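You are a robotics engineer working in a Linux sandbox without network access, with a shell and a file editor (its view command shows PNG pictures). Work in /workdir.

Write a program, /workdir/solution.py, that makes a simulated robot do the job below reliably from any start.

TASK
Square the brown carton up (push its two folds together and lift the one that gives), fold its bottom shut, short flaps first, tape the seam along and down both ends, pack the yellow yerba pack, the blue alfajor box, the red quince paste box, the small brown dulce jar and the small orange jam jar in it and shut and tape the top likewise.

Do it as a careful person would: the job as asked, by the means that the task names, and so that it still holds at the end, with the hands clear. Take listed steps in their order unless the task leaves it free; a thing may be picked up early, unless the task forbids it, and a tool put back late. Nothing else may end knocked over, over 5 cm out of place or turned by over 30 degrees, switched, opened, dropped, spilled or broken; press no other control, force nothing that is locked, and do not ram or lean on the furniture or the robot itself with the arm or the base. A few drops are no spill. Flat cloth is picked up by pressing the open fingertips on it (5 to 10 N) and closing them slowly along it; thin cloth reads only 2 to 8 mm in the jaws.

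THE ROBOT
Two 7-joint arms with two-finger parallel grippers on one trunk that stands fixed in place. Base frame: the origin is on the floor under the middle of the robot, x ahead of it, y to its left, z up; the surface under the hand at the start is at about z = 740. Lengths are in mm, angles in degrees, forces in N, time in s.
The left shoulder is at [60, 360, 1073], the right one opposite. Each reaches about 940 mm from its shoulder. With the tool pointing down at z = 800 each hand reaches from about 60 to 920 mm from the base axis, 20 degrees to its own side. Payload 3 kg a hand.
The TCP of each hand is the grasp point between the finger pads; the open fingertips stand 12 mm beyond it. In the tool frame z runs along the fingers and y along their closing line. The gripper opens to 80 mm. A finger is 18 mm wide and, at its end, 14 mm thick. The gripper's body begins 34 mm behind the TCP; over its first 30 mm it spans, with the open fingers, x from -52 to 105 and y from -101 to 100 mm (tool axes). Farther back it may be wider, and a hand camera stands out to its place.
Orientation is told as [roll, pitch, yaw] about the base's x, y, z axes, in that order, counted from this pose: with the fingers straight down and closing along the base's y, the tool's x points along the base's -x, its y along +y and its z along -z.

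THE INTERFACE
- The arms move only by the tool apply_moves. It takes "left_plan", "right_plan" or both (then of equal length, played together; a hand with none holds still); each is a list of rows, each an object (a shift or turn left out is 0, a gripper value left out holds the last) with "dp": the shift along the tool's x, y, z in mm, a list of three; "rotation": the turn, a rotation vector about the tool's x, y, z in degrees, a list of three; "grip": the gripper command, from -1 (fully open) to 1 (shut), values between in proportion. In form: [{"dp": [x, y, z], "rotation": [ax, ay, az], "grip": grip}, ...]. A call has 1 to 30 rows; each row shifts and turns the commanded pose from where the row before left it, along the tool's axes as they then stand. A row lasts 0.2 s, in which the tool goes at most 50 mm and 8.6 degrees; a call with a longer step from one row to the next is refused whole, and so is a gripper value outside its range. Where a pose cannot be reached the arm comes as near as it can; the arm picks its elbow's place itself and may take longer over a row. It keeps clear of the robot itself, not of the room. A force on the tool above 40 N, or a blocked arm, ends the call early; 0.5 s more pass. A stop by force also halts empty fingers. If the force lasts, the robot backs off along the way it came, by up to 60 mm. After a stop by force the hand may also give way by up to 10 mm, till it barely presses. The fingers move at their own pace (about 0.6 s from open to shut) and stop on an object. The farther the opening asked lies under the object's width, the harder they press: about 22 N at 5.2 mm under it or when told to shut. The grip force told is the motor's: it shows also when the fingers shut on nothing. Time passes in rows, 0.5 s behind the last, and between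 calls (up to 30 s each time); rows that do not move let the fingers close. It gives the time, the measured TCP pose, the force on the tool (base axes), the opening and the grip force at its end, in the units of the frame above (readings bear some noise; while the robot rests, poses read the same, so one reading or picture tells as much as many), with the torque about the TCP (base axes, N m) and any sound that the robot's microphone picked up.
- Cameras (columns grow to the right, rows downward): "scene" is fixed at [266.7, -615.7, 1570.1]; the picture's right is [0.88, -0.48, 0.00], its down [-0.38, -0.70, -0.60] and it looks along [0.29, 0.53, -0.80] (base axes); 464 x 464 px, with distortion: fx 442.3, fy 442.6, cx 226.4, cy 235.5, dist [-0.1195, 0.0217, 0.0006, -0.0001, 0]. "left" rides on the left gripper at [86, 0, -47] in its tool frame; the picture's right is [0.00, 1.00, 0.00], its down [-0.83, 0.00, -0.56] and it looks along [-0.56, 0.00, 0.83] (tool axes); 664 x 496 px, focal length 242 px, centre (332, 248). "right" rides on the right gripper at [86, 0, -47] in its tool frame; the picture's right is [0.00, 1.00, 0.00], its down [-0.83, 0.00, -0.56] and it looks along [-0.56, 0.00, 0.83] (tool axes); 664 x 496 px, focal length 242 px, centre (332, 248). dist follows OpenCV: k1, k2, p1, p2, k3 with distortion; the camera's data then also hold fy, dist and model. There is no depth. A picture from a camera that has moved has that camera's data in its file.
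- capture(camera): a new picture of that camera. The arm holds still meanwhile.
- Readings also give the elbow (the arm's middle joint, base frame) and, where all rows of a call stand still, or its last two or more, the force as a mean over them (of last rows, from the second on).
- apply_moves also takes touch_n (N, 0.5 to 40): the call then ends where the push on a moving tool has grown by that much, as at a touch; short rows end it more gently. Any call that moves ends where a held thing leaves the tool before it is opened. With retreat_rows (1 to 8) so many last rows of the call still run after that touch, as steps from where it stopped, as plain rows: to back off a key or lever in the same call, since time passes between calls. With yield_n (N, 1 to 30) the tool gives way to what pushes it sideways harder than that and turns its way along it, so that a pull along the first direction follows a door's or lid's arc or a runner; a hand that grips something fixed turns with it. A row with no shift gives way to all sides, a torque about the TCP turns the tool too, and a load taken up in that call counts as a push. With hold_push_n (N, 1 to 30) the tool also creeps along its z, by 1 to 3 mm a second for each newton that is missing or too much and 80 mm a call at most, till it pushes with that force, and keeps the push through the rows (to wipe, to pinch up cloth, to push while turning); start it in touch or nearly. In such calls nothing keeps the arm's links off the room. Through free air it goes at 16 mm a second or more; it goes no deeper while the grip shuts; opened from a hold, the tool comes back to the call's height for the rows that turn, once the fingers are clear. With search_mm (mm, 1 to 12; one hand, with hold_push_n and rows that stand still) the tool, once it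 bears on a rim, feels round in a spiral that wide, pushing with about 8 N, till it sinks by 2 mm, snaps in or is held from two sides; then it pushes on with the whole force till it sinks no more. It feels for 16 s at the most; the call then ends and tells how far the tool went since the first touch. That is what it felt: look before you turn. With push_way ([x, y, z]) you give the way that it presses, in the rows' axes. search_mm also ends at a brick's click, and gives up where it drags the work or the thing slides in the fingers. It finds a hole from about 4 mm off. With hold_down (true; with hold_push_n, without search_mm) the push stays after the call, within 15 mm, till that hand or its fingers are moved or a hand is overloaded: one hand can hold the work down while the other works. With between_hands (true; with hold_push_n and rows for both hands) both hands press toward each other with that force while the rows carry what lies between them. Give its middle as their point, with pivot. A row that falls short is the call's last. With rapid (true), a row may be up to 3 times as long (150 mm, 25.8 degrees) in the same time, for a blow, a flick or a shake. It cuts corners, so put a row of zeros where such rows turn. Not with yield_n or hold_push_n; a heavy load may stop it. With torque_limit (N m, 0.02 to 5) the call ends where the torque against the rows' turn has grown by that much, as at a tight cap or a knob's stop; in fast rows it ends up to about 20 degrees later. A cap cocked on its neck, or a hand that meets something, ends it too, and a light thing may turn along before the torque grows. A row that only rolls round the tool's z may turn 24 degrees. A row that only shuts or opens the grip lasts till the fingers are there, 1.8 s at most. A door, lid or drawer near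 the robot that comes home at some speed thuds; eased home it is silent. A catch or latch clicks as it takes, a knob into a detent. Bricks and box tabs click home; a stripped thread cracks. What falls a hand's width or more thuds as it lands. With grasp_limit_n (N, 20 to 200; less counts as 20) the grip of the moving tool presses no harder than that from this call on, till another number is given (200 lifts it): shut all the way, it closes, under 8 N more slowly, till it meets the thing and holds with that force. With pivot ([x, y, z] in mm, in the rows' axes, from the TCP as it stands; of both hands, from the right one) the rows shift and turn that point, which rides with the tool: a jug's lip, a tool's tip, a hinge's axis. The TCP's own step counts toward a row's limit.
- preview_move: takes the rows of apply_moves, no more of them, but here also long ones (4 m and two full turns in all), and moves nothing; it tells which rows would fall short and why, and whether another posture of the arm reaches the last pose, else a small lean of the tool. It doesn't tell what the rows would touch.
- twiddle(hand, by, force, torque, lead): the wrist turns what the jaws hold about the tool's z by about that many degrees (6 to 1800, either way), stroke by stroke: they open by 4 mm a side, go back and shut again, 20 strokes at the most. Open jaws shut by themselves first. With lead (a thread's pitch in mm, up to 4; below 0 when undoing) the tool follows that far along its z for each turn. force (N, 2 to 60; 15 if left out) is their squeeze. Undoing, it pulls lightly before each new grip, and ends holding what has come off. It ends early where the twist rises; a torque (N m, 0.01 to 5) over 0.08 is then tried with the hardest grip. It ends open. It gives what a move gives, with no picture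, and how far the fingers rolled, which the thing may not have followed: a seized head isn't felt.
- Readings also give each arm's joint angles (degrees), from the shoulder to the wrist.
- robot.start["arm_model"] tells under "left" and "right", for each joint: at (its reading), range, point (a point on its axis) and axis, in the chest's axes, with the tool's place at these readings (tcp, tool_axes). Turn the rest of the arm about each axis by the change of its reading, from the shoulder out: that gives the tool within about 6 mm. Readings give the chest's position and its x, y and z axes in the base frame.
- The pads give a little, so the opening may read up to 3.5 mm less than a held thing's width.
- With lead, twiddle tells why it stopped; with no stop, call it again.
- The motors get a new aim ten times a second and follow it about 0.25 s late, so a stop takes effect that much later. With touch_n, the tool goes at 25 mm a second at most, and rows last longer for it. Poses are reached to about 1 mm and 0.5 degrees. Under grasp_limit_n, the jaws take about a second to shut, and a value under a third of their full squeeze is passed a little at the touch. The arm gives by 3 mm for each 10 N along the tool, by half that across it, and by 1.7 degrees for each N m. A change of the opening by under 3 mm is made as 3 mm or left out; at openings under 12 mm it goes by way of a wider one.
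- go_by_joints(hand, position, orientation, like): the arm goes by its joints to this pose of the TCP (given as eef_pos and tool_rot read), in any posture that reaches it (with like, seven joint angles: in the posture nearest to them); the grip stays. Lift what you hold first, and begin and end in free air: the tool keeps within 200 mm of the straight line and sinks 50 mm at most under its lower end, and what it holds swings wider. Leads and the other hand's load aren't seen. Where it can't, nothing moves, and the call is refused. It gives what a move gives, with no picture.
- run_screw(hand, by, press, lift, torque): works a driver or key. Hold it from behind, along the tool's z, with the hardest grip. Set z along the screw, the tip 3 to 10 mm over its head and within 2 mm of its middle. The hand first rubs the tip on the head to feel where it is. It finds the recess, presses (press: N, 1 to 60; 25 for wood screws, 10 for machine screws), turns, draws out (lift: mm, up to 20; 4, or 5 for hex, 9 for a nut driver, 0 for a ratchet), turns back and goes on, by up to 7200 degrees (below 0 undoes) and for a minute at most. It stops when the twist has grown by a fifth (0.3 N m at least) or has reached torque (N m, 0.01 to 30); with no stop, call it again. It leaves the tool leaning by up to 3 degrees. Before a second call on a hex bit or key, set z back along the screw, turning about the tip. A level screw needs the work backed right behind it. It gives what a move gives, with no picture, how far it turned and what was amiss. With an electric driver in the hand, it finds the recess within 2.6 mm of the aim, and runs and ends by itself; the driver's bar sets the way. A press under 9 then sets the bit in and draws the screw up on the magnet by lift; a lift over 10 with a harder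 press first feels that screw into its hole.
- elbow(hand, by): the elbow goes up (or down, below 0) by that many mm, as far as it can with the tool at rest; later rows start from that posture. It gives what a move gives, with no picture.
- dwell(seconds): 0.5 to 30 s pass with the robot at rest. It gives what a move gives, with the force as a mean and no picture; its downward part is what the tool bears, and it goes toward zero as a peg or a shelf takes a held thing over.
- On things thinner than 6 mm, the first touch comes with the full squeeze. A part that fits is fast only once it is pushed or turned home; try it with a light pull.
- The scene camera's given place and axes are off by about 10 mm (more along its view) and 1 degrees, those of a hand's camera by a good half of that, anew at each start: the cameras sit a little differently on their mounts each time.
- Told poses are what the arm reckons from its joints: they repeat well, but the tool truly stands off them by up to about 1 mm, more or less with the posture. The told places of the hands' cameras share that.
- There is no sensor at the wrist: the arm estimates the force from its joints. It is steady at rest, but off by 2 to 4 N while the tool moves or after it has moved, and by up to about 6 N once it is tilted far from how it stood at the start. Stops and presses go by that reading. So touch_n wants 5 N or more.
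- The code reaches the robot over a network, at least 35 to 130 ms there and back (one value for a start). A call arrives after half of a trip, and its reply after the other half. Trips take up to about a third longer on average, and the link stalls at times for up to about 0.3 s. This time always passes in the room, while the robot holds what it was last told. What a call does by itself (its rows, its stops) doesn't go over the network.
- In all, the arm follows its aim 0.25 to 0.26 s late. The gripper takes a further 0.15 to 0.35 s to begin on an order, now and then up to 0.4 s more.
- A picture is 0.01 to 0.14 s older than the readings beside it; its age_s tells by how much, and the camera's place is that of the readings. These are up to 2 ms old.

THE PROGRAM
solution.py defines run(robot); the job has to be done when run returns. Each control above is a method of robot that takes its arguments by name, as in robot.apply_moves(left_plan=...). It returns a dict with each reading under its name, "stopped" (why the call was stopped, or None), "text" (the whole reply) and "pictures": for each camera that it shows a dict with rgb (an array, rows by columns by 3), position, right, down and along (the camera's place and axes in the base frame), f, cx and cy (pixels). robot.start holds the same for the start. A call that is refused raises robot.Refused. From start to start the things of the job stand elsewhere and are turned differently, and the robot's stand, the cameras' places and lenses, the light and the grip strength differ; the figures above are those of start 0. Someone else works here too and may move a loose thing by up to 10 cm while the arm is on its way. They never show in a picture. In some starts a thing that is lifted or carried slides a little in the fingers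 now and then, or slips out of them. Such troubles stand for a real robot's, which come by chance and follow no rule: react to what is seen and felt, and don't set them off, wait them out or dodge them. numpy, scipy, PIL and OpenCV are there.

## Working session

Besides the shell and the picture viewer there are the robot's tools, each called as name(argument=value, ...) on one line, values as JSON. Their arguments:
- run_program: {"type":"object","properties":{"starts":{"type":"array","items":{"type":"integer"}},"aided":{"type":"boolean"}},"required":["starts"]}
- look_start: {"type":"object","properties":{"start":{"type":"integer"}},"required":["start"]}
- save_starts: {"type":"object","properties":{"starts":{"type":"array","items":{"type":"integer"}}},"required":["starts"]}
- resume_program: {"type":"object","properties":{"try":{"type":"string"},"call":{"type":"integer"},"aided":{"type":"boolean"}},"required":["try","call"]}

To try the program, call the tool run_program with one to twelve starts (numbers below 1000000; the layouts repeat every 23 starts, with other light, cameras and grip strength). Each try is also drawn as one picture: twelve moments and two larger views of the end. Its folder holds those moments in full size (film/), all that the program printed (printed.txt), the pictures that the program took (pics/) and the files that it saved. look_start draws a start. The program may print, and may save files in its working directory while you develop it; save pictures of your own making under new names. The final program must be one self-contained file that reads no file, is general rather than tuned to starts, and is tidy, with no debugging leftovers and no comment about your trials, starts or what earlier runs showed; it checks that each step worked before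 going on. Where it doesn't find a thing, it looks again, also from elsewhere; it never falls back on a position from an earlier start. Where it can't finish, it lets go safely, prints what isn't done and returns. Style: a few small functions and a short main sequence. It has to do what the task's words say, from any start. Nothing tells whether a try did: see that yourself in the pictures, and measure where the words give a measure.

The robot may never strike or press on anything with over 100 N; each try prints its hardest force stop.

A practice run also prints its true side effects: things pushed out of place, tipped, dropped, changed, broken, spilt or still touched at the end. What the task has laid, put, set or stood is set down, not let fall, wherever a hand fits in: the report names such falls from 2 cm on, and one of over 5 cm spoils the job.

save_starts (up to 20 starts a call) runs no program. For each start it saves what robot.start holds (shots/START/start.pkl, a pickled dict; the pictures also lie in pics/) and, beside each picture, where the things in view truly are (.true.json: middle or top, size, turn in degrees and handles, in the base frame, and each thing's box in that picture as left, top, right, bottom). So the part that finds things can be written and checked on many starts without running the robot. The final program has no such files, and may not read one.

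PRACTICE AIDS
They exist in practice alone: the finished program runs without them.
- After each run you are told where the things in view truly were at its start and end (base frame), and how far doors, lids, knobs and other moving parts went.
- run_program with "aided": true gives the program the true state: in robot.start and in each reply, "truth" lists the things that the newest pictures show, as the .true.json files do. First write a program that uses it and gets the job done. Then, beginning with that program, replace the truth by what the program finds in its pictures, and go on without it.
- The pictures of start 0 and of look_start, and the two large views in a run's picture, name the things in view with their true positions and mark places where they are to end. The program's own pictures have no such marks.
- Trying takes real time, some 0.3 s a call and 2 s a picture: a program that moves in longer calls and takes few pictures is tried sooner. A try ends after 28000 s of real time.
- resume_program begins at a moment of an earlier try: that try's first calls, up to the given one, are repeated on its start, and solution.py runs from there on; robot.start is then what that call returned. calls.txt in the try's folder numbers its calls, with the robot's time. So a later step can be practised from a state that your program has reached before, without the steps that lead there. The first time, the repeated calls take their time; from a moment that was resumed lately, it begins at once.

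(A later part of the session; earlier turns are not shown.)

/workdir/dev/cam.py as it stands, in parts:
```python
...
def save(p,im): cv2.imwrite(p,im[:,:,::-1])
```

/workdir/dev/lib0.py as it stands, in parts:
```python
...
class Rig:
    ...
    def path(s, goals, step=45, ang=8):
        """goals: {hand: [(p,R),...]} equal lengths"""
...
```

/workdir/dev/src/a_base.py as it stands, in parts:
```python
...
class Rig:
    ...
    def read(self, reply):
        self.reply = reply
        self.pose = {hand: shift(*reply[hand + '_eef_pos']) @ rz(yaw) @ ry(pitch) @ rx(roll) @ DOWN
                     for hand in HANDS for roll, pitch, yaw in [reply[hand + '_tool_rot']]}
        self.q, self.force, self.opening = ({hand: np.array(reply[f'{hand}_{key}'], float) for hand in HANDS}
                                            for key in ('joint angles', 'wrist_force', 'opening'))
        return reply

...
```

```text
truly, at the start (base frame, mm): brown carton middle [495.0, -171.0, 742.0], turned -89.0 degrees; yellow yerba pack middle [616.0, 177.0, 775.0], turned 124.0 degrees; brown carton inside top [450.0, -172.0, 823.0], turned -89.0 degrees; blue alfajor box middle [540.0, 125.0, 771.0], turned 124.0 degrees; red quince paste box middle [728.0, 252.0, 767.0], turned 124.0 degrees; small brown dulce jar middle [707.0, 175.0, 779.0], turned 124.0 degrees; small orange jam jar middle [650.0, 262.0, 779.0], turned 124.0 degrees; green parts tray middle [627.0, 184.0, 746.0], turned 124.0 degrees; brown carton back wall middle [497.0, -331.0, 751.0], turned to 178.0 degrees (shut 90.0, open 0.0); brown carton back bottom flap middle [405.0, -332.0, 751.0], turned to 0.0 degrees (shut 90.0, open 0.0); brown carton front bottom flap middle [403.0, -172.0, 742.0], turned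 to 0.0 degrees (shut 90.0, open 0.0); brown carton left wall middle [494.0, -131.0, 748.0], turned to 2.0 degrees (shut 90.0, open 0.0); brown carton left bottom flap middle [407.0, -132.0, 748.0], turned to 0.0 degrees (shut 90.0, open 0.0); brown carton back top flap middle [588.0, -330.0, 751.0], turned to 0.0 degrees (shut 90.0, open 0.0); brown carton front top flap middle [586.0, -170.0, 742.0], turned to 0.0 degrees (shut 90.0, open 0.0); brown carton left top flap middle [582.0, -130.0, 748.0], turned to 0.0 degrees (shut 90.0, open 0.0)
truly, at the end (base frame, mm): brown carton middle [492.0, -83.0, 792.0], turned 35.0 degrees; brown carton right top flap middle [609.0, -103.0, 839.0], turned to 89.7 degrees (shut 90.0, open 0.0); brown carton left top flap middle [474.0, -193.0, 839.0], turned to 89.7 degrees (shut 90.0, open 0.0); brown carton front top flap middle [515.0, -116.0, 843.0], turned to 90.0 degrees (shut 90.0, open 0.0); brown carton back top flap middle [568.0, -180.0, 843.0], turned to 90.0 degrees (shut 90.0, open 0.0); brown carton right wall middle [642.0, -78.0, 792.0], turned to 87.6 degrees (shut 90.0, open 0.0); brown carton left wall middle [442.0, -218.0, 792.0], turned to 87.6 degrees (shut 90.0, open 0.0); brown carton back wall middle [591.0, -213.0, 792.0], turned to 92.4 degrees (shut 90.0, open 0.0); green parts tray middle [627.0, 184.0, 746.0], turned 124.0 degrees; red tape gun middle [577.0, -528.0, 769.0], turned 7.0 degrees
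truly, parts that move: brown carton back wall turns from 90 (shut) to 0 (open) degrees: 178 at the start, 46 to 178 on the way, 92.4 at the end; brown carton back bottom flap turns from 90 (shut) to 0 (open) degrees: 0 at the start, 0 to 90.3 on the way, 90 at the end; brown carton front bottom flap turns from 90 (shut) to 0 (open) degrees: 0 at the start, -0.2 to 90.3 on the way, 90 at the end; brown carton left wall turns from 90 (shut) to 0 (open) degrees: 2 at the start, 2 to 134 on the way, 87.6 at the end; brown carton left bottom flap turns from 90 (shut) to 0 (open) degrees: 0 at the start, 0 to 165.2 on the way, 89.7 at the end; brown carton back top flap turns from 90 (shut) to 0 (open) degrees: 0 at the start, -66.4 to 90 on the way, 90 at the end; brown carton front top flap turns from 90 (shut) to 0 (open) degrees: 0 at the start, -64.2 to 90 on the way, 90 at the end; brown carton left top flap turns from 90 (shut) to 0 (open) degrees: 0 at the start, -1.1 to 99.9 on the way, 89.7 at the end
The carton is packed and taped.

start 4011: the program ran to its end; ended at 1030 s after 618 calls; force stops 0; side effects: none; picture: runs/110_start4011/film.png
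truly, at the start (base frame, mm): brown carton middle [413.0, -165.0, 742.0], turned -79.0 degrees; yellow yerba pack middle [558.0, 169.0, 775.0], turned 101.0 degrees; brown carton inside top [370.0, -174.0, 823.0], turned -79.0 degrees; blue alfajor box middle [468.0, 151.0, 771.0], turned 101.0 degrees; red quince paste box middle [690.0, 196.0, 767.0], turned 101.0 degrees; small brown dulce jar middle [642.0, 133.0, 779.0], turned 101.0 degrees; small orange jam jar middle [621.0, 235.0, 779.0], turned 101.0 degrees; carton leaflet middle [721.0, -226.0, 873.0], turned -84.0 degrees; brown carton back top flap middle [532.0, -306.0, 751.0], turned to 0.0 degrees (shut 90.0, open 0.0); brown carton back wall middle [443.0, -323.0, 751.0], turned to 178.0 degrees (shut 90.0, open 0.0); brown carton right wall middle [450.0, -362.0, 745.0], turned to 2.0 degrees (shut 90.0, open 0.0); green parts tray middle [571.0, 172.0, 746.0], turned 101.0 degrees; brown carton front top flap middle [503.0, -149.0, 742.0], turned to 0.0 degrees (shut 90.0, open 0.0); brown carton back bottom flap middle [353.0, -339.0, 751.0], turned to 0.0 degrees (shut 90.0, open 0.0); brown carton right bottom flap middle [364.0, -378.0, 745.0], turned to -0.0 degrees (shut 90.0, open 0.0); brown carton left top flap middle [492.0, -110.0, 748.0], turned to 0.0 degrees (shut 90.0, open 0.0)
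truly, at the end (base frame, mm): brown carton middle [384.0, -86.0, 792.0], turned 49.0 degrees; brown carton right top flap middle [502.0, -77.0, 839.0], turned to 90.0 degrees (shut 90.0, open 0.0); brown carton left top flap middle [393.0, -197.0, 839.0], turned to 90.0 degrees (shut 90.0, open 0.0); brown carton right wall middle [527.0, -45.0, 792.0], turned to 87.6 degrees (shut 90.0, open 0.0); brown carton left wall middle [367.0, -229.0, 792.0], turned to 87.6 degrees (shut 90.0, open 0.0); brown carton front top flap middle [414.0, -113.0, 843.0], turned to 90.3 degrees (shut 90.0, open 0.0); brown carton back top flap middle [481.0, -162.0, 843.0], turned to 90.2 degrees (shut 90.0, open 0.0); green parts tray middle [571.0, 172.0, 746.0], turned 101.0 degrees; brown carton back wall middle [511.0, -188.0, 792.0], turned to 92.4 degrees (shut 90.0, open 0.0); red tape gun middle [430.0, -574.0, 769.0], turned 15.0 degrees; carton leaflet middle [721.0, -226.0, 873.0], turned -84.0 degrees
truly, parts that move: brown carton back top flap turns from 90 (shut) to 0 (open) degrees: 0 at the start, -66.4 to 90.2 on the way, 90.2 at the end; brown carton back wall turns from 90 (shut) to 0 (open) degrees: 178 at the start, 46 to 178 on the way, 92.4 at the end; brown carton right wall turns from 90 (shut) to 0 (open) degrees: 2 at the start, 2 to 134 on the way, 87.6 at the end; brown carton front top flap turns from 90 (shut) to 0 (open) degrees: 0 at the start, -65.3 to 90.3 on the way, 90.3 at the end; brown carton back bottom flap turns from 90 (shut) to 0 (open) degrees: 0 at the start, 0 to 90.2 on the way, 90 at the end; brown carton right bottom flap turns from 90 (shut) to 0 (open) degrees: -0 at the start, -0 to 165.3 on the way, 89.7 at the end; brown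 carton left top flap turns from 90 (shut) to 0 (open) degrees: 0 at the start, -0.8 to 101 on the way, 90 at the end; brown carton left wall turns from 90 (shut) to 0 (open) degrees: 2 at the start, 2 to 134 on the way, 87.6 at the end
The carton is packed and taped.

start 4012: the program ran to its end; ended at 1188 s after 732 calls; force stops 0; side effects: none; picture: runs/110_start4012/film.png
truly, at the start (base frame, mm): brown carton middle [499.0, -237.0, 742.0], turned -63.0 degrees; yellow yerba pack middle [655.0, 80.0, 775.0], turned 169.0 degrees; brown carton inside top [460.0, -257.0, 823.0], turned -63.0 degrees; blue alfajor box middle [637.0, -10.0, 771.0], turned 169.0 degrees; red quince paste box middle [680.0, 213.0, 767.0], turned 169.0 degrees; small brown dulce jar middle [720.0, 144.0, 779.0], turned 169.0 degrees; small orange jam jar middle [618.0, 164.0, 779.0], turned 169.0 degrees; green parts tray middle [657.0, 93.0, 746.0], turned 169.0 degrees; brown carton back wall middle [572.0, -379.0, 751.0], turned to 178.0 degrees (shut 90.0, open 0.0); brown carton back top flap middle [653.0, -337.0, 751.0], turned to 0.0 degrees (shut 90.0, open 0.0); brown carton back bottom flap middle [491.0, -421.0, 751.0], turned to 0.0 degrees (shut 90.0, open 0.0); brown carton front top flap middle [581.0, -195.0, 742.0], turned to 0.0 degrees (shut 90.0, open 0.0); brown carton front bottom flap middle [418.0, -278.0, 742.0], turned to 0.0 degrees (shut 90.0, open 0.0); brown carton left wall middle [481.0, -201.0, 748.0], turned to 2.0 degrees (shut 90.0, open 0.0); brown carton left top flap middle [559.0, -161.0, 748.0], turned to 0.0 degrees (shut 90.0, open 0.0); brown carton left bottom flap middle [403.0, -241.0, 748.0], turned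 to 0.0 degrees (shut 90.0, open 0.0)
truly, at the end (base frame, mm): brown carton middle [471.0, -189.0, 792.0], turned 35.0 degrees; brown carton right top flap middle [588.0, -208.0, 839.0], turned to 89.8 degrees (shut 90.0, open 0.0); brown carton left top flap middle [453.0, -300.0, 839.0], turned to 89.8 degrees (shut 90.0, open 0.0); brown carton front top flap middle [494.0, -222.0, 843.0], turned to 90.1 degrees (shut 90.0, open 0.0); brown carton back top flap middle [547.0, -286.0, 843.0], turned to 90.1 degrees (shut 90.0, open 0.0); brown carton left wall middle [421.0, -325.0, 792.0], turned to 87.6 degrees (shut 90.0, open 0.0); brown carton right wall middle [620.0, -184.0, 792.0], turned to 87.6 degrees (shut 90.0, open 0.0); brown carton back wall middle [570.0, -319.0, 792.0], turned to 92.4 degrees (shut 90.0, open 0.0); green parts tray middle [657.0, 93.0, 746.0], turned 169.0 degrees; red tape gun middle [573.0, -652.0, 769.0], turned 9.0 degrees
truly, parts that move: brown carton back wall turns from 90 (shut) to 0 (open) degrees: 178 at the start, 45.6 to 178 on the way, 92.4 at the end; brown carton back top flap turns from 90 (shut) to 0 (open) degrees: 0 at the start, -66.9 to 90.1 on the way, 90.1 at the end; brown carton back bottom flap turns from 90 (shut) to 0 (open) degrees: 0 at the start, 0 to 90.2 on the way, 90 at the end; brown carton front top flap turns from 90 (shut) to 0 (open) degrees: 0 at the start, -64.6 to 90.1 on the way, 90.1 at the end; brown carton front bottom flap turns from 90 (shut) to 0 (open) degrees: 0 at the start, -0.1 to 90.3 on the way, 90 at the end; brown carton left wall turns from 90 (shut) to 0 (open) degrees: 2 at the start, 2 to 134.4 on the way, 87.6 at the end; brown carton left top flap turns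 from 90 (shut) to 0 (open) degrees: 0 at the start, 0 to 98.7 on the way, 89.8 at the end; brown carton left bottom flap turns from 90 (shut) to 0 (open) degrees: 0 at the start, 0 to 164.4 on the way, 89.7 at the end
Trying to tape the bottom: stopped in row 19 (right hand): the held thing left the tool; the commanded pose is now the measured one.
The carton is packed and taped.
```

```bash
cd /workdir/dev && md5sum /workdir/solution.py && python3 vf.py /tmp/v2.png '110_*' && ls /workdir/runs/110_start4004 && cat /workdir/runs/110_start4004/printed.txt
```

```text
cbf6f988190069c7aa09abcb89c9b30e  /workdir/solution.py
calls.txt
film
film.png
pics
printed.txt
solution.py
Trying to pack the quince box: stopped in row 6 (left hand): the held thing left the tool; the commanded pose is now the measured one.
Trying to tape the top: stopped in row 21 (right hand): the held thing left the tool; the commanded pose is now the measured one.
The carton is packed and taped.
```

View /tmp/v2.png

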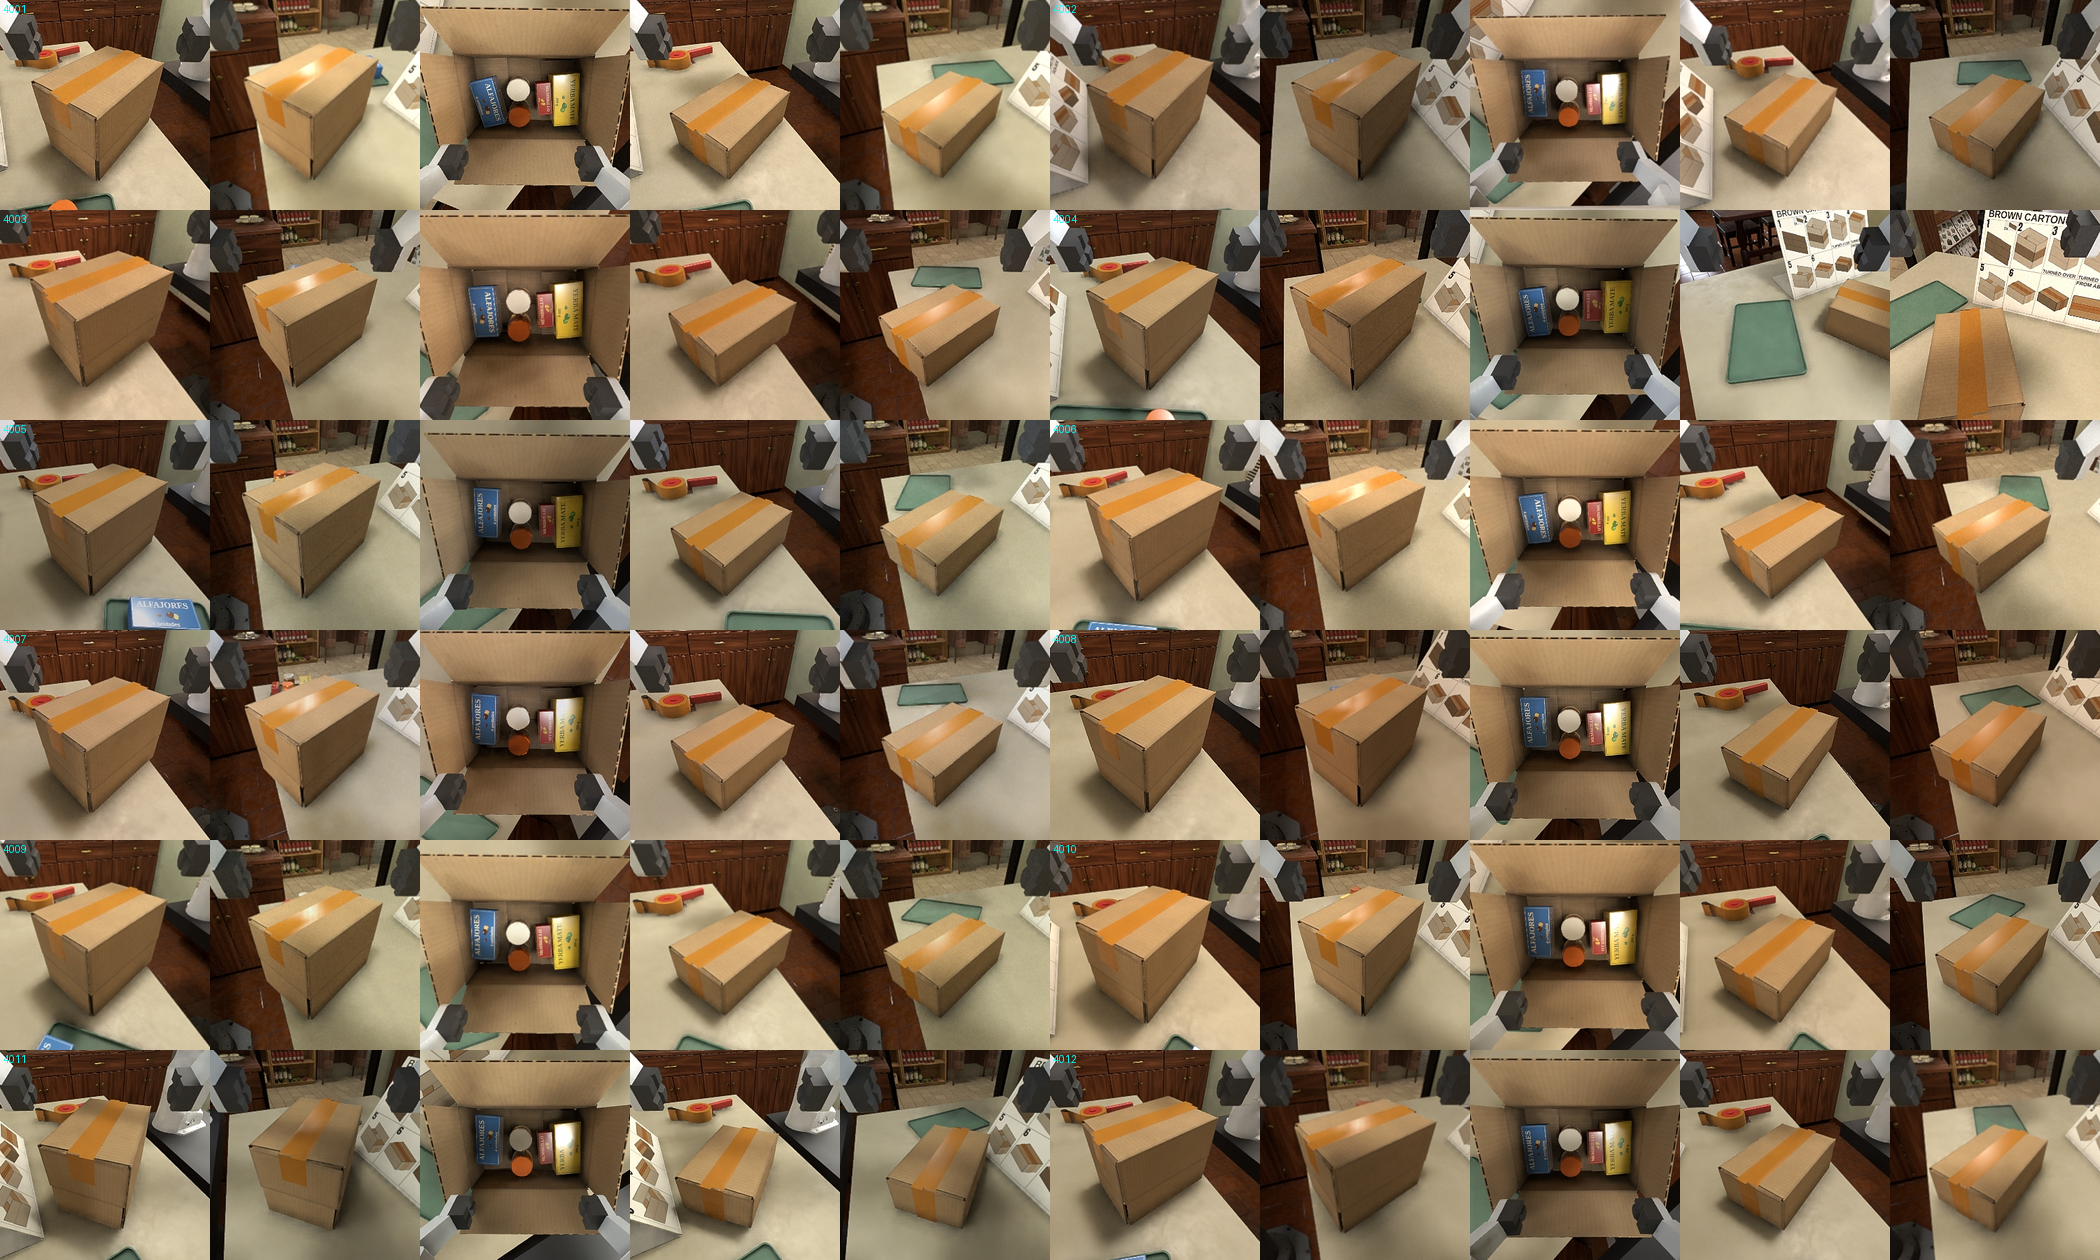

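```bash
cd /workdir/runs && for s in 4003 4005; do echo == $s; grep -n -i "stop\|touch" 110_start$s/calls.txt | cut -c1-200 | head -30; done; head -3 110_start4003/calls.txt | cut -c1-300; ls 110_start4004/pics | grep png | tail -22 | tr '\n' ' '
```

```text
== 4003
== 4005
1 1.3 s apply_moves
2 2.7 s go_by_joints
3 4.1 s go_by_joints
730_left.png 731_right.png 736_right.png 749_left.png 750_right.png 788_left.png 789_right.png 794_left.png 795_right.png 803_left.png 804_right.png 813_left.png 814_right.png 822_left.png 823_right.png 833_left.png 834_right.png 841_left.png 842_right.png 847_left.png 848_right.png 853_right.png 
```

```bash
cd /workdir/runs && cat > /workdir/dev/mont.py <<'EOF'
import sys,glob,os
from PIL import Image,ImageDraw
out,d=sys.argv[1:3]; fs=[glob.glob(f'/workdir/runs/{d}/pics/{n}_*.png')[0] for n in sys.argv[3:]]
c=min(4,len(fs)); w,h=498,372
W=Image.new('RGB',(w*c,h*((len(fs)+c-1)//c)))
for k,f in enumerate(fs):
    im=Image.open(f).convert('RGB').resize((w,h),Image.LANCZOS).rotate(180); ImageDraw.Draw(im).text((3,3),os.path.basename(f),fill='cyan'); W.paste(im,(k%c*w,k//c*h))
W.save(out)
EOF
python3 /workdir/dev/mont.py /tmp/m.png 110_start4004 749 750 788 789 794 795 847 848; for s in 4003 4005; do echo $s; ls 110_start$s/pics | grep png | sed 's/.png//' | sort -n | awk -F_ '$1>400' | tr '\n' ' '; echo; done
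```

```text
4003
404_left 430_left 431_right 442_left 460_left 461_right 470_left 471_right 481_left 482_right 490_left 491_right 500_left 501_right 509_left 510_right 515_left 516_right 521_left 552_left 553_right 559_left 578_left 579_right 591_left 613_left 614_right 625_left 646_left 647_right 655_left 656_right 664_left 665_right 690_left 691_right 696_right 708_left 709_right 746_left 747_right 
4005
407_left 408_right 423_left 424_right 431_left 432_right 442_left 443_right 449_left 475_left 476_right 482_left 497_left 498_right 507_left 508_right 517_left 518_right 526_left 527_right 537_left 538_right 545_left 546_right 551_left 552_right 557_left 590_left 591_right 601_left 625_left 626_right 636_left 655_left 656_right 666_left 685_left 686_right 694_left 695_right 703_left 704_right 729_left 730_right 735_right 748_left 749_right 785_left 786_right 
```

View /tmp/m.png

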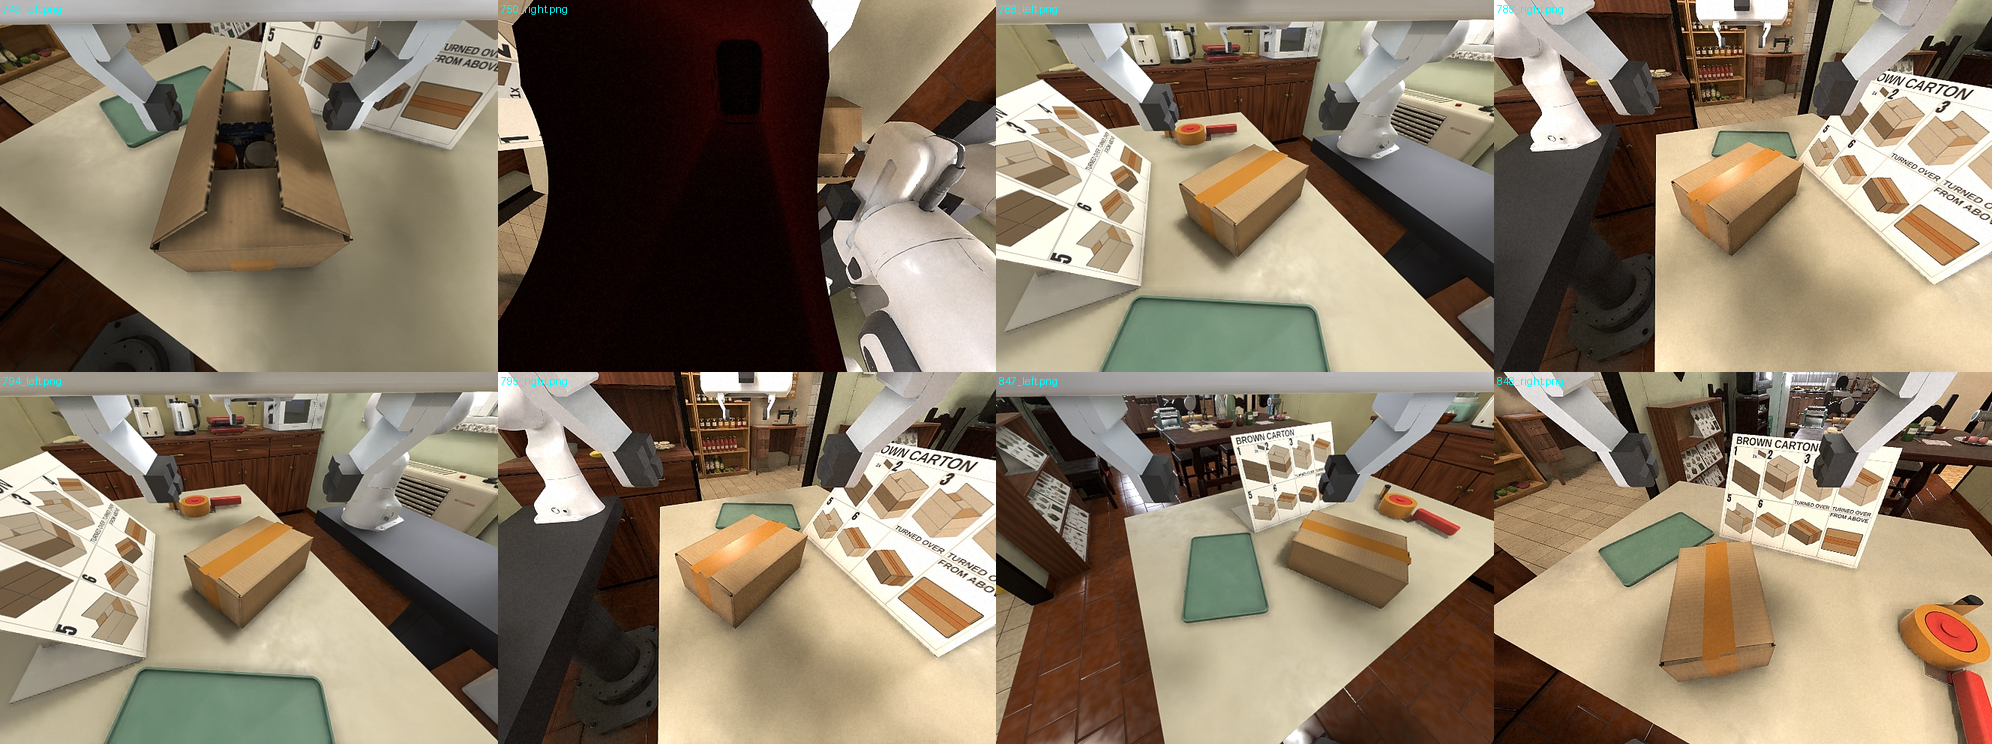

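```bash
cd /workdir/runs && python3 /workdir/dev/mont.py /tmp/m1.png 110_start4003 442 509 515 521 && python3 /workdir/dev/mont.py /tmp/m2.png 110_start4005 482 545 551 557 && python3 -c "
from PIL import Image
a,b=Image.open('/tmp/m1.png'),Image.open('/tmp/m2.png'); W=Image.new('RGB',(a.width,2*a.height)); W.paste(a,(0,0)); W.paste(b,(0,a.height)); W.save('/tmp/m.png')"
python3 - <<'EOF'
import glob,os
for s,n in ((4003,442),(4005,482)):
    d=f'/workdir/runs/110_start{s}'
    P=sorted(int(os.path.basename(f).split('_')[0]) for f in glob.glob(d+'/pics/*.png') if 'scene' not in f); P=[p for p in P if p>0]
    L=open(d+'/calls.txt').read().splitlines(); C=[i for i,l in enumerate(L) if 'capture' in l]
    i=C[P.index(n)]; print(s, ' | '.join(L[i-2:i+18]))
EOF
```

```text
4003 394 670.2 s go_by_joints | 395 671.0 s apply_moves | 396 671.1 s capture | 397 674.7 s apply_moves | 398 676.2 s dwell | 399 677.2 s apply_moves | 400 678.4 s apply_moves | 401 679.2 s apply_moves | 402 680.2 s apply_moves | 403 683.5 s apply_moves | 404 684.3 s apply_moves | 405 685.1 s apply_moves | 406 686.7 s go_by_joints | 407 688.2 s go_by_joints | 408 689.8 s go_by_joints | 409 691.3 s go_by_joints | 410 692.8 s go_by_joints | 411 693.7 s go_by_joints | 412 694.5 s apply_moves | 413 694.6 s capture
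4005 431 655.1 s go_by_joints | 432 655.9 s apply_moves | 433 656.0 s capture | 434 659.5 s apply_moves | 435 661.1 s dwell | 436 662.2 s apply_moves | 437 663.2 s apply_moves | 438 664.0 s apply_moves | 439 664.9 s apply_moves | 440 669.0 s apply_moves | 441 669.8 s apply_moves | 442 670.6 s apply_moves | 443 671.9 s go_by_joints | 444 673.3 s go_by_joints | 445 674.8 s go_by_joints | 446 675.6 s go_by_joints | 447 676.4 s apply_moves | 448 676.5 s capture | 449 676.5 s capture | 450 678.6 s go_by_joints
```

View /tmp/m.png

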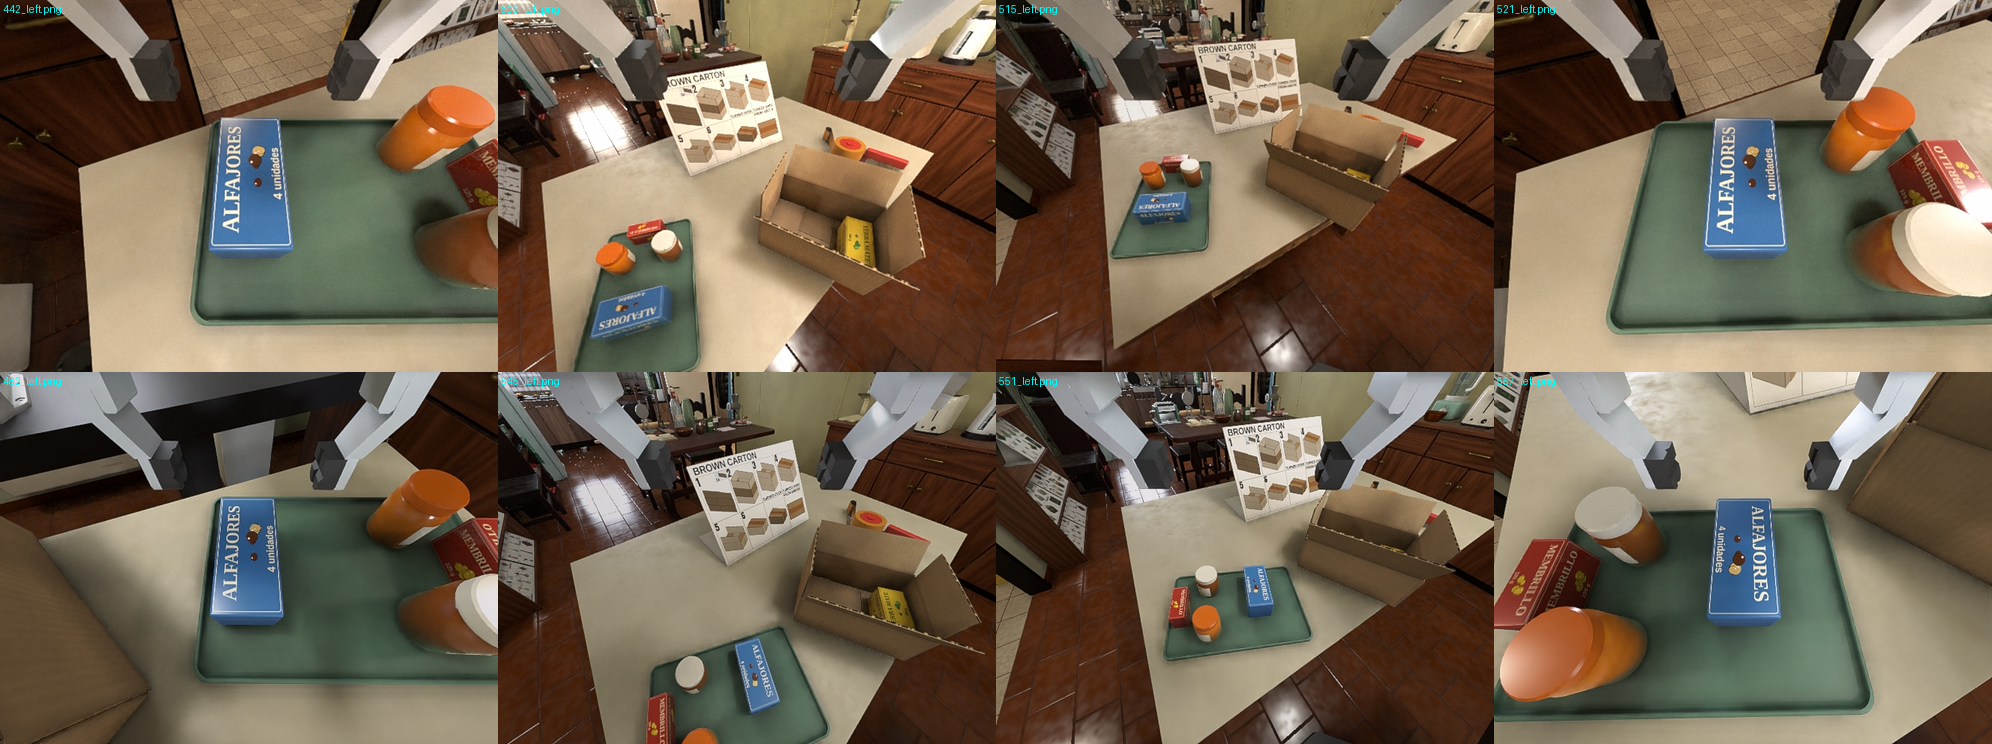

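run_program(starts=[4013,4014,4015,4016,4017,4018,4019,4020,4021,4022,4023])

```text
start 4013: the program ran to its end; ended at 1033 s after 614 calls; force stops 0; side effects: none; picture: runs/111_start4013/film.png
truly, at the start (base frame, mm): brown carton middle [736.0, -260.0, 742.0], turned -92.0 degrees; yellow yerba pack middle [755.0, 106.0, 775.0], turned -8.0 degrees; brown carton inside top [692.0, -259.0, 823.0], turned -92.0 degrees; blue alfajor box middle [767.0, 197.0, 771.0], turned -8.0 degrees; red quince paste box middle [737.0, -28.0, 767.0], turned -8.0 degrees; small brown dulce jar middle [693.0, 38.0, 779.0], turned -8.0 degrees; small orange jam jar middle [796.0, 24.0, 779.0], turned -8.0 degrees; brown carton front bottom flap middle [645.0, -258.0, 742.0], turned to 0.0 degrees (shut 90.0, open 0.0); brown carton back bottom flap middle [641.0, -418.0, 751.0], turned to 0.0 degrees (shut 90.0, open 0.0); brown carton left bottom flap middle [650.0, -218.0, 748.0], turned to 0.0 degrees (shut 90.0, open 0.0); brown carton back wall middle [732.0, -420.0, 751.0], turned to 178.0 degrees (shut 90.0, open 0.0); green parts tray middle [753.0, 93.0, 746.0], turned -8.0 degrees; brown carton left wall middle [737.0, -220.0, 748.0], turned to 2.0 degrees (shut 90.0, open 0.0); brown carton front top flap middle [827.0, -263.0, 742.0], turned to 0.0 degrees (shut 90.0, open 0.0); brown carton back top flap middle [823.0, -422.0, 751.0], turned to 0.0 degrees (shut 90.0, open 0.0); brown carton left top flap middle [825.0, -222.0, 748.0], turned to 0.0 degrees (shut 90.0, open 0.0)
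truly, at the end (base frame, mm): brown carton middle [525.0, -130.0, 792.0], turned 27.0 degrees; brown carton left top flap middle [493.0, -237.0, 839.0], turned to 89.9 degrees (shut 90.0, open 0.0); brown carton right top flap middle [639.0, -165.0, 839.0], turned to 89.9 degrees (shut 90.0, open 0.0); brown carton back top flap middle [588.0, -236.0, 843.0], turned to 90.1 degrees (shut 90.0, open 0.0); brown carton front top flap middle [544.0, -166.0, 843.0], turned to 90.2 degrees (shut 90.0, open 0.0); brown carton left wall middle [458.0, -258.0, 792.0], turned to 87.6 degrees (shut 90.0, open 0.0); brown carton right wall middle [674.0, -145.0, 792.0], turned to 87.6 degrees (shut 90.0, open 0.0); brown carton back wall middle [607.0, -272.0, 792.0], turned to 92.4 degrees (shut 90.0, open 0.0); green parts tray middle [753.0, 93.0, 746.0], turned -8.0 degrees; red tape gun middle [651.0, -669.0, 769.0], turned -9.0 degrees
truly, parts that move: brown carton front bottom flap turns from 90 (shut) to 0 (open) degrees: 0 at the start, -0.4 to 90.3 on the way, 90 at the end; brown carton back bottom flap turns from 90 (shut) to 0 (open) degrees: 0 at the start, 0 to 90.2 on the way, 90 at the end; brown carton left bottom flap turns from 90 (shut) to 0 (open) degrees: 0 at the start, 0 to 165 on the way, 89.7 at the end; brown carton back wall turns from 90 (shut) to 0 (open) degrees: 178 at the start, 45.8 to 178 on the way, 92.4 at the end; brown carton left wall turns from 90 (shut) to 0 (open) degrees: 2 at the start, 2 to 134.2 on the way, 87.6 at the end; brown carton front top flap turns from 90 (shut) to 0 (open) degrees: 0 at the start, -64.9 to 90.2 on the way, 90.2 at the end; brown carton back top flap turns from 90 (shut) to 0 (open) degrees: 0 at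 the start, -67 to 90.1 on the way, 90.1 at the end; brown carton left top flap turns from 90 (shut) to 0 (open) degrees: 0 at the start, 0 to 100.1 on the way, 89.9 at the end
The carton is packed and taped.

start 4014: the program ran to its end; ended at 1031 s after 628 calls; force stops 0; side effects: none; picture: runs/111_start4014/film.png
truly, at the start (base frame, mm): brown carton middle [560.0, -135.0, 742.0], turned -90.0 degrees; yellow yerba pack middle [735.0, 174.0, 775.0], turned 170.0 degrees; brown carton inside top [515.0, -135.0, 823.0], turned -90.0 degrees; blue alfajor box middle [718.0, 84.0, 771.0], turned 170.0 degrees; red quince paste box middle [759.0, 307.0, 767.0], turned 170.0 degrees; small brown dulce jar middle [799.0, 239.0, 779.0], turned 170.0 degrees; small orange jam jar middle [697.0, 257.0, 779.0], turned 170.0 degrees; green parts tray middle [737.0, 187.0, 746.0], turned 170.0 degrees; brown carton back wall middle [560.0, -295.0, 751.0], turned to 178.0 degrees (shut 90.0, open 0.0); brown carton back top flap middle [651.0, -295.0, 751.0], turned to 0.0 degrees (shut 90.0, open 0.0); brown carton front top flap middle [651.0, -135.0, 742.0], turned to 0.0 degrees (shut 90.0, open 0.0); brown carton left wall middle [560.0, -95.0, 748.0], turned to 2.0 degrees (shut 90.0, open 0.0); brown carton left top flap middle [647.0, -95.0, 748.0], turned to 0.0 degrees (shut 90.0, open 0.0); brown carton right wall middle [560.0, -335.0, 745.0], turned to 2.0 degrees (shut 90.0, open 0.0); brown carton right top flap middle [647.0, -335.0, 745.0], turned to -0.0 degrees (shut 90.0, open 0.0); brown carton back bottom flap middle [469.0, -295.0, 751.0], turned to 0.0 degrees (shut 90.0, open 0.0)
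truly, at the end (base frame, mm): brown carton middle [499.0, -100.0, 792.0], turned 33.0 degrees; brown carton right top flap middle [615.0, -123.0, 839.0], turned to 89.8 degrees (shut 90.0, open 0.0); brown carton left top flap middle [478.0, -210.0, 839.0], turned to 89.8 degrees (shut 90.0, open 0.0); brown carton front top flap middle [521.0, -134.0, 843.0], turned to 90.1 degrees (shut 90.0, open 0.0); brown carton back top flap middle [572.0, -199.0, 843.0], turned to 90.1 degrees (shut 90.0, open 0.0); brown carton right wall middle [649.0, -100.0, 792.0], turned to 87.6 degrees (shut 90.0, open 0.0); brown carton left wall middle [445.0, -234.0, 792.0], turned to 87.6 degrees (shut 90.0, open 0.0); brown carton back wall middle [594.0, -233.0, 792.0], turned to 92.4 degrees (shut 90.0, open 0.0); red tape gun middle [576.0, -532.0, 769.0], turned 0.0 degrees; green parts tray middle [737.0, 187.0, 746.0], turned 170.0 degrees; carton leaflet middle [900.0, -205.0, 873.0], turned -90.0 degrees
truly, parts that move: brown carton back wall turns from 90 (shut) to 0 (open) degrees: 178 at the start, 45.7 to 178 on the way, 92.4 at the end; brown carton back top flap turns from 90 (shut) to 0 (open) degrees: 0 at the start, -67.2 to 90.1 on the way, 90.1 at the end; brown carton front top flap turns from 90 (shut) to 0 (open) degrees: 0 at the start, -64.8 to 90.1 on the way, 90.1 at the end; brown carton left wall turns from 90 (shut) to 0 (open) degrees: 2 at the start, 2 to 134.3 on the way, 87.6 at the end; brown carton left top flap turns from 90 (shut) to 0 (open) degrees: 0 at the start, 0 to 97.9 on the way, 89.8 at the end; brown carton right wall turns from 90 (shut) to 0 (open) degrees: 2 at the start, 2 to 134.3 on the way, 87.6 at the end; brown carton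 right top flap turns from 90 (shut) to 0 (open) degrees: -0 at the start, -1.5 to 89.8 on the way, 89.8 at the end; brown carton back bottom flap turns from 90 (shut) to 0 (open) degrees: 0 at the start, 0 to 90.2 on the way, 90 at the end
The carton is packed and taped.

start 4015: the program ran to its end; ended at 1073 s after 584 calls; force stops 0; side effects: none; picture: runs/111_start4015/film.png
truly, at the start (base frame, mm): brown carton middle [645.0, -176.0, 742.0], turned -79.0 degrees; yellow yerba pack middle [752.0, 158.0, 775.0], turned -121.0 degrees; brown carton inside top [601.0, -185.0, 823.0], turned -79.0 degrees; blue alfajor box middle [831.0, 112.0, 771.0], turned -121.0 degrees; red quince paste box middle [636.0, 227.0, 767.0], turned -121.0 degrees; small brown dulce jar middle [714.0, 241.0, 779.0], turned -121.0 degrees; small orange jam jar middle [661.0, 152.0, 779.0], turned -121.0 degrees; brown carton front bottom flap middle [555.0, -194.0, 742.0], turned to 0.0 degrees (shut 90.0, open 0.0); brown carton back bottom flap middle [586.0, -351.0, 751.0], turned to 0.0 degrees (shut 90.0, open 0.0); brown carton left bottom flap middle [551.0, -154.0, 748.0], turned to 0.0 degrees (shut 90.0, open 0.0); brown carton back wall middle [675.0, -333.0, 751.0], turned to 178.0 degrees (shut 90.0, open 0.0); brown carton left wall middle [637.0, -137.0, 748.0], turned to 2.0 degrees (shut 90.0, open 0.0); brown carton front top flap middle [734.0, -159.0, 742.0], turned to 0.0 degrees (shut 90.0, open 0.0); brown carton left top flap middle [723.0, -120.0, 748.0], turned to 0.0 degrees (shut 90.0, open 0.0); brown carton back top flap middle [765.0, -316.0, 751.0], turned to 0.0 degrees (shut 90.0, open 0.0); green parts tray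 middle [741.0, 165.0, 746.0], turned -121.0 degrees
truly, at the end (base frame, mm): brown carton middle [543.0, -112.0, 792.0], turned 26.0 degrees; brown carton right top flap middle [655.0, -150.0, 839.0], turned to 89.7 degrees (shut 90.0, open 0.0); brown carton left top flap middle [508.0, -218.0, 839.0], turned to 89.7 degrees (shut 90.0, open 0.0); brown carton front top flap middle [561.0, -149.0, 843.0], turned to 90.0 degrees (shut 90.0, open 0.0); brown carton back top flap middle [603.0, -220.0, 843.0], turned to 90.0 degrees (shut 90.0, open 0.0); brown carton right wall middle [691.0, -131.0, 792.0], turned to 87.6 degrees (shut 90.0, open 0.0); brown carton left wall middle [472.0, -238.0, 792.0], turned to 87.6 degrees (shut 90.0, open 0.0); brown carton back wall middle [620.0, -257.0, 792.0], turned to 92.4 degrees (shut 90.0, open 0.0); green parts tray middle [741.0, 165.0, 746.0], turned -121.0 degrees; red tape gun middle [637.0, -628.0, 769.0], turned 0.0 degrees
truly, parts that move: brown carton front bottom flap turns from 90 (shut) to 0 (open) degrees: 0 at the start, -0.1 to 90.3 on the way, 90 at the end; brown carton back bottom flap turns from 90 (shut) to 0 (open) degrees: 0 at the start, 0 to 90.3 on the way, 90 at the end; brown carton left bottom flap turns from 90 (shut) to 0 (open) degrees: 0 at the start, 0 to 164.6 on the way, 89.7 at the end; brown carton back wall turns from 90 (shut) to 0 (open) degrees: 178 at the start, 45.9 to 178 on the way, 92.4 at the end; brown carton left wall turns from 90 (shut) to 0 (open) degrees: 2 at the start, 2 to 134.1 on the way, 87.6 at the end; brown carton front top flap turns from 90 (shut) to 0 (open) degrees: 0 at the start, -65 to 90 on the way, 90 at the end; brown carton left top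 flap turns from 90 (shut) to 0 (open) degrees: 0 at the start, -1.6 to 99.1 on the way, 89.7 at the end; brown carton back top flap turns from 90 (shut) to 0 (open) degrees: 0 at the start, -66.5 to 90 on the way, 90 at the end
The carton is packed and taped.

start 4016: the program ran to its end; ended at 1032 s after 622 calls; force stops 0; side effects: none; picture: runs/111_start4016/film.png
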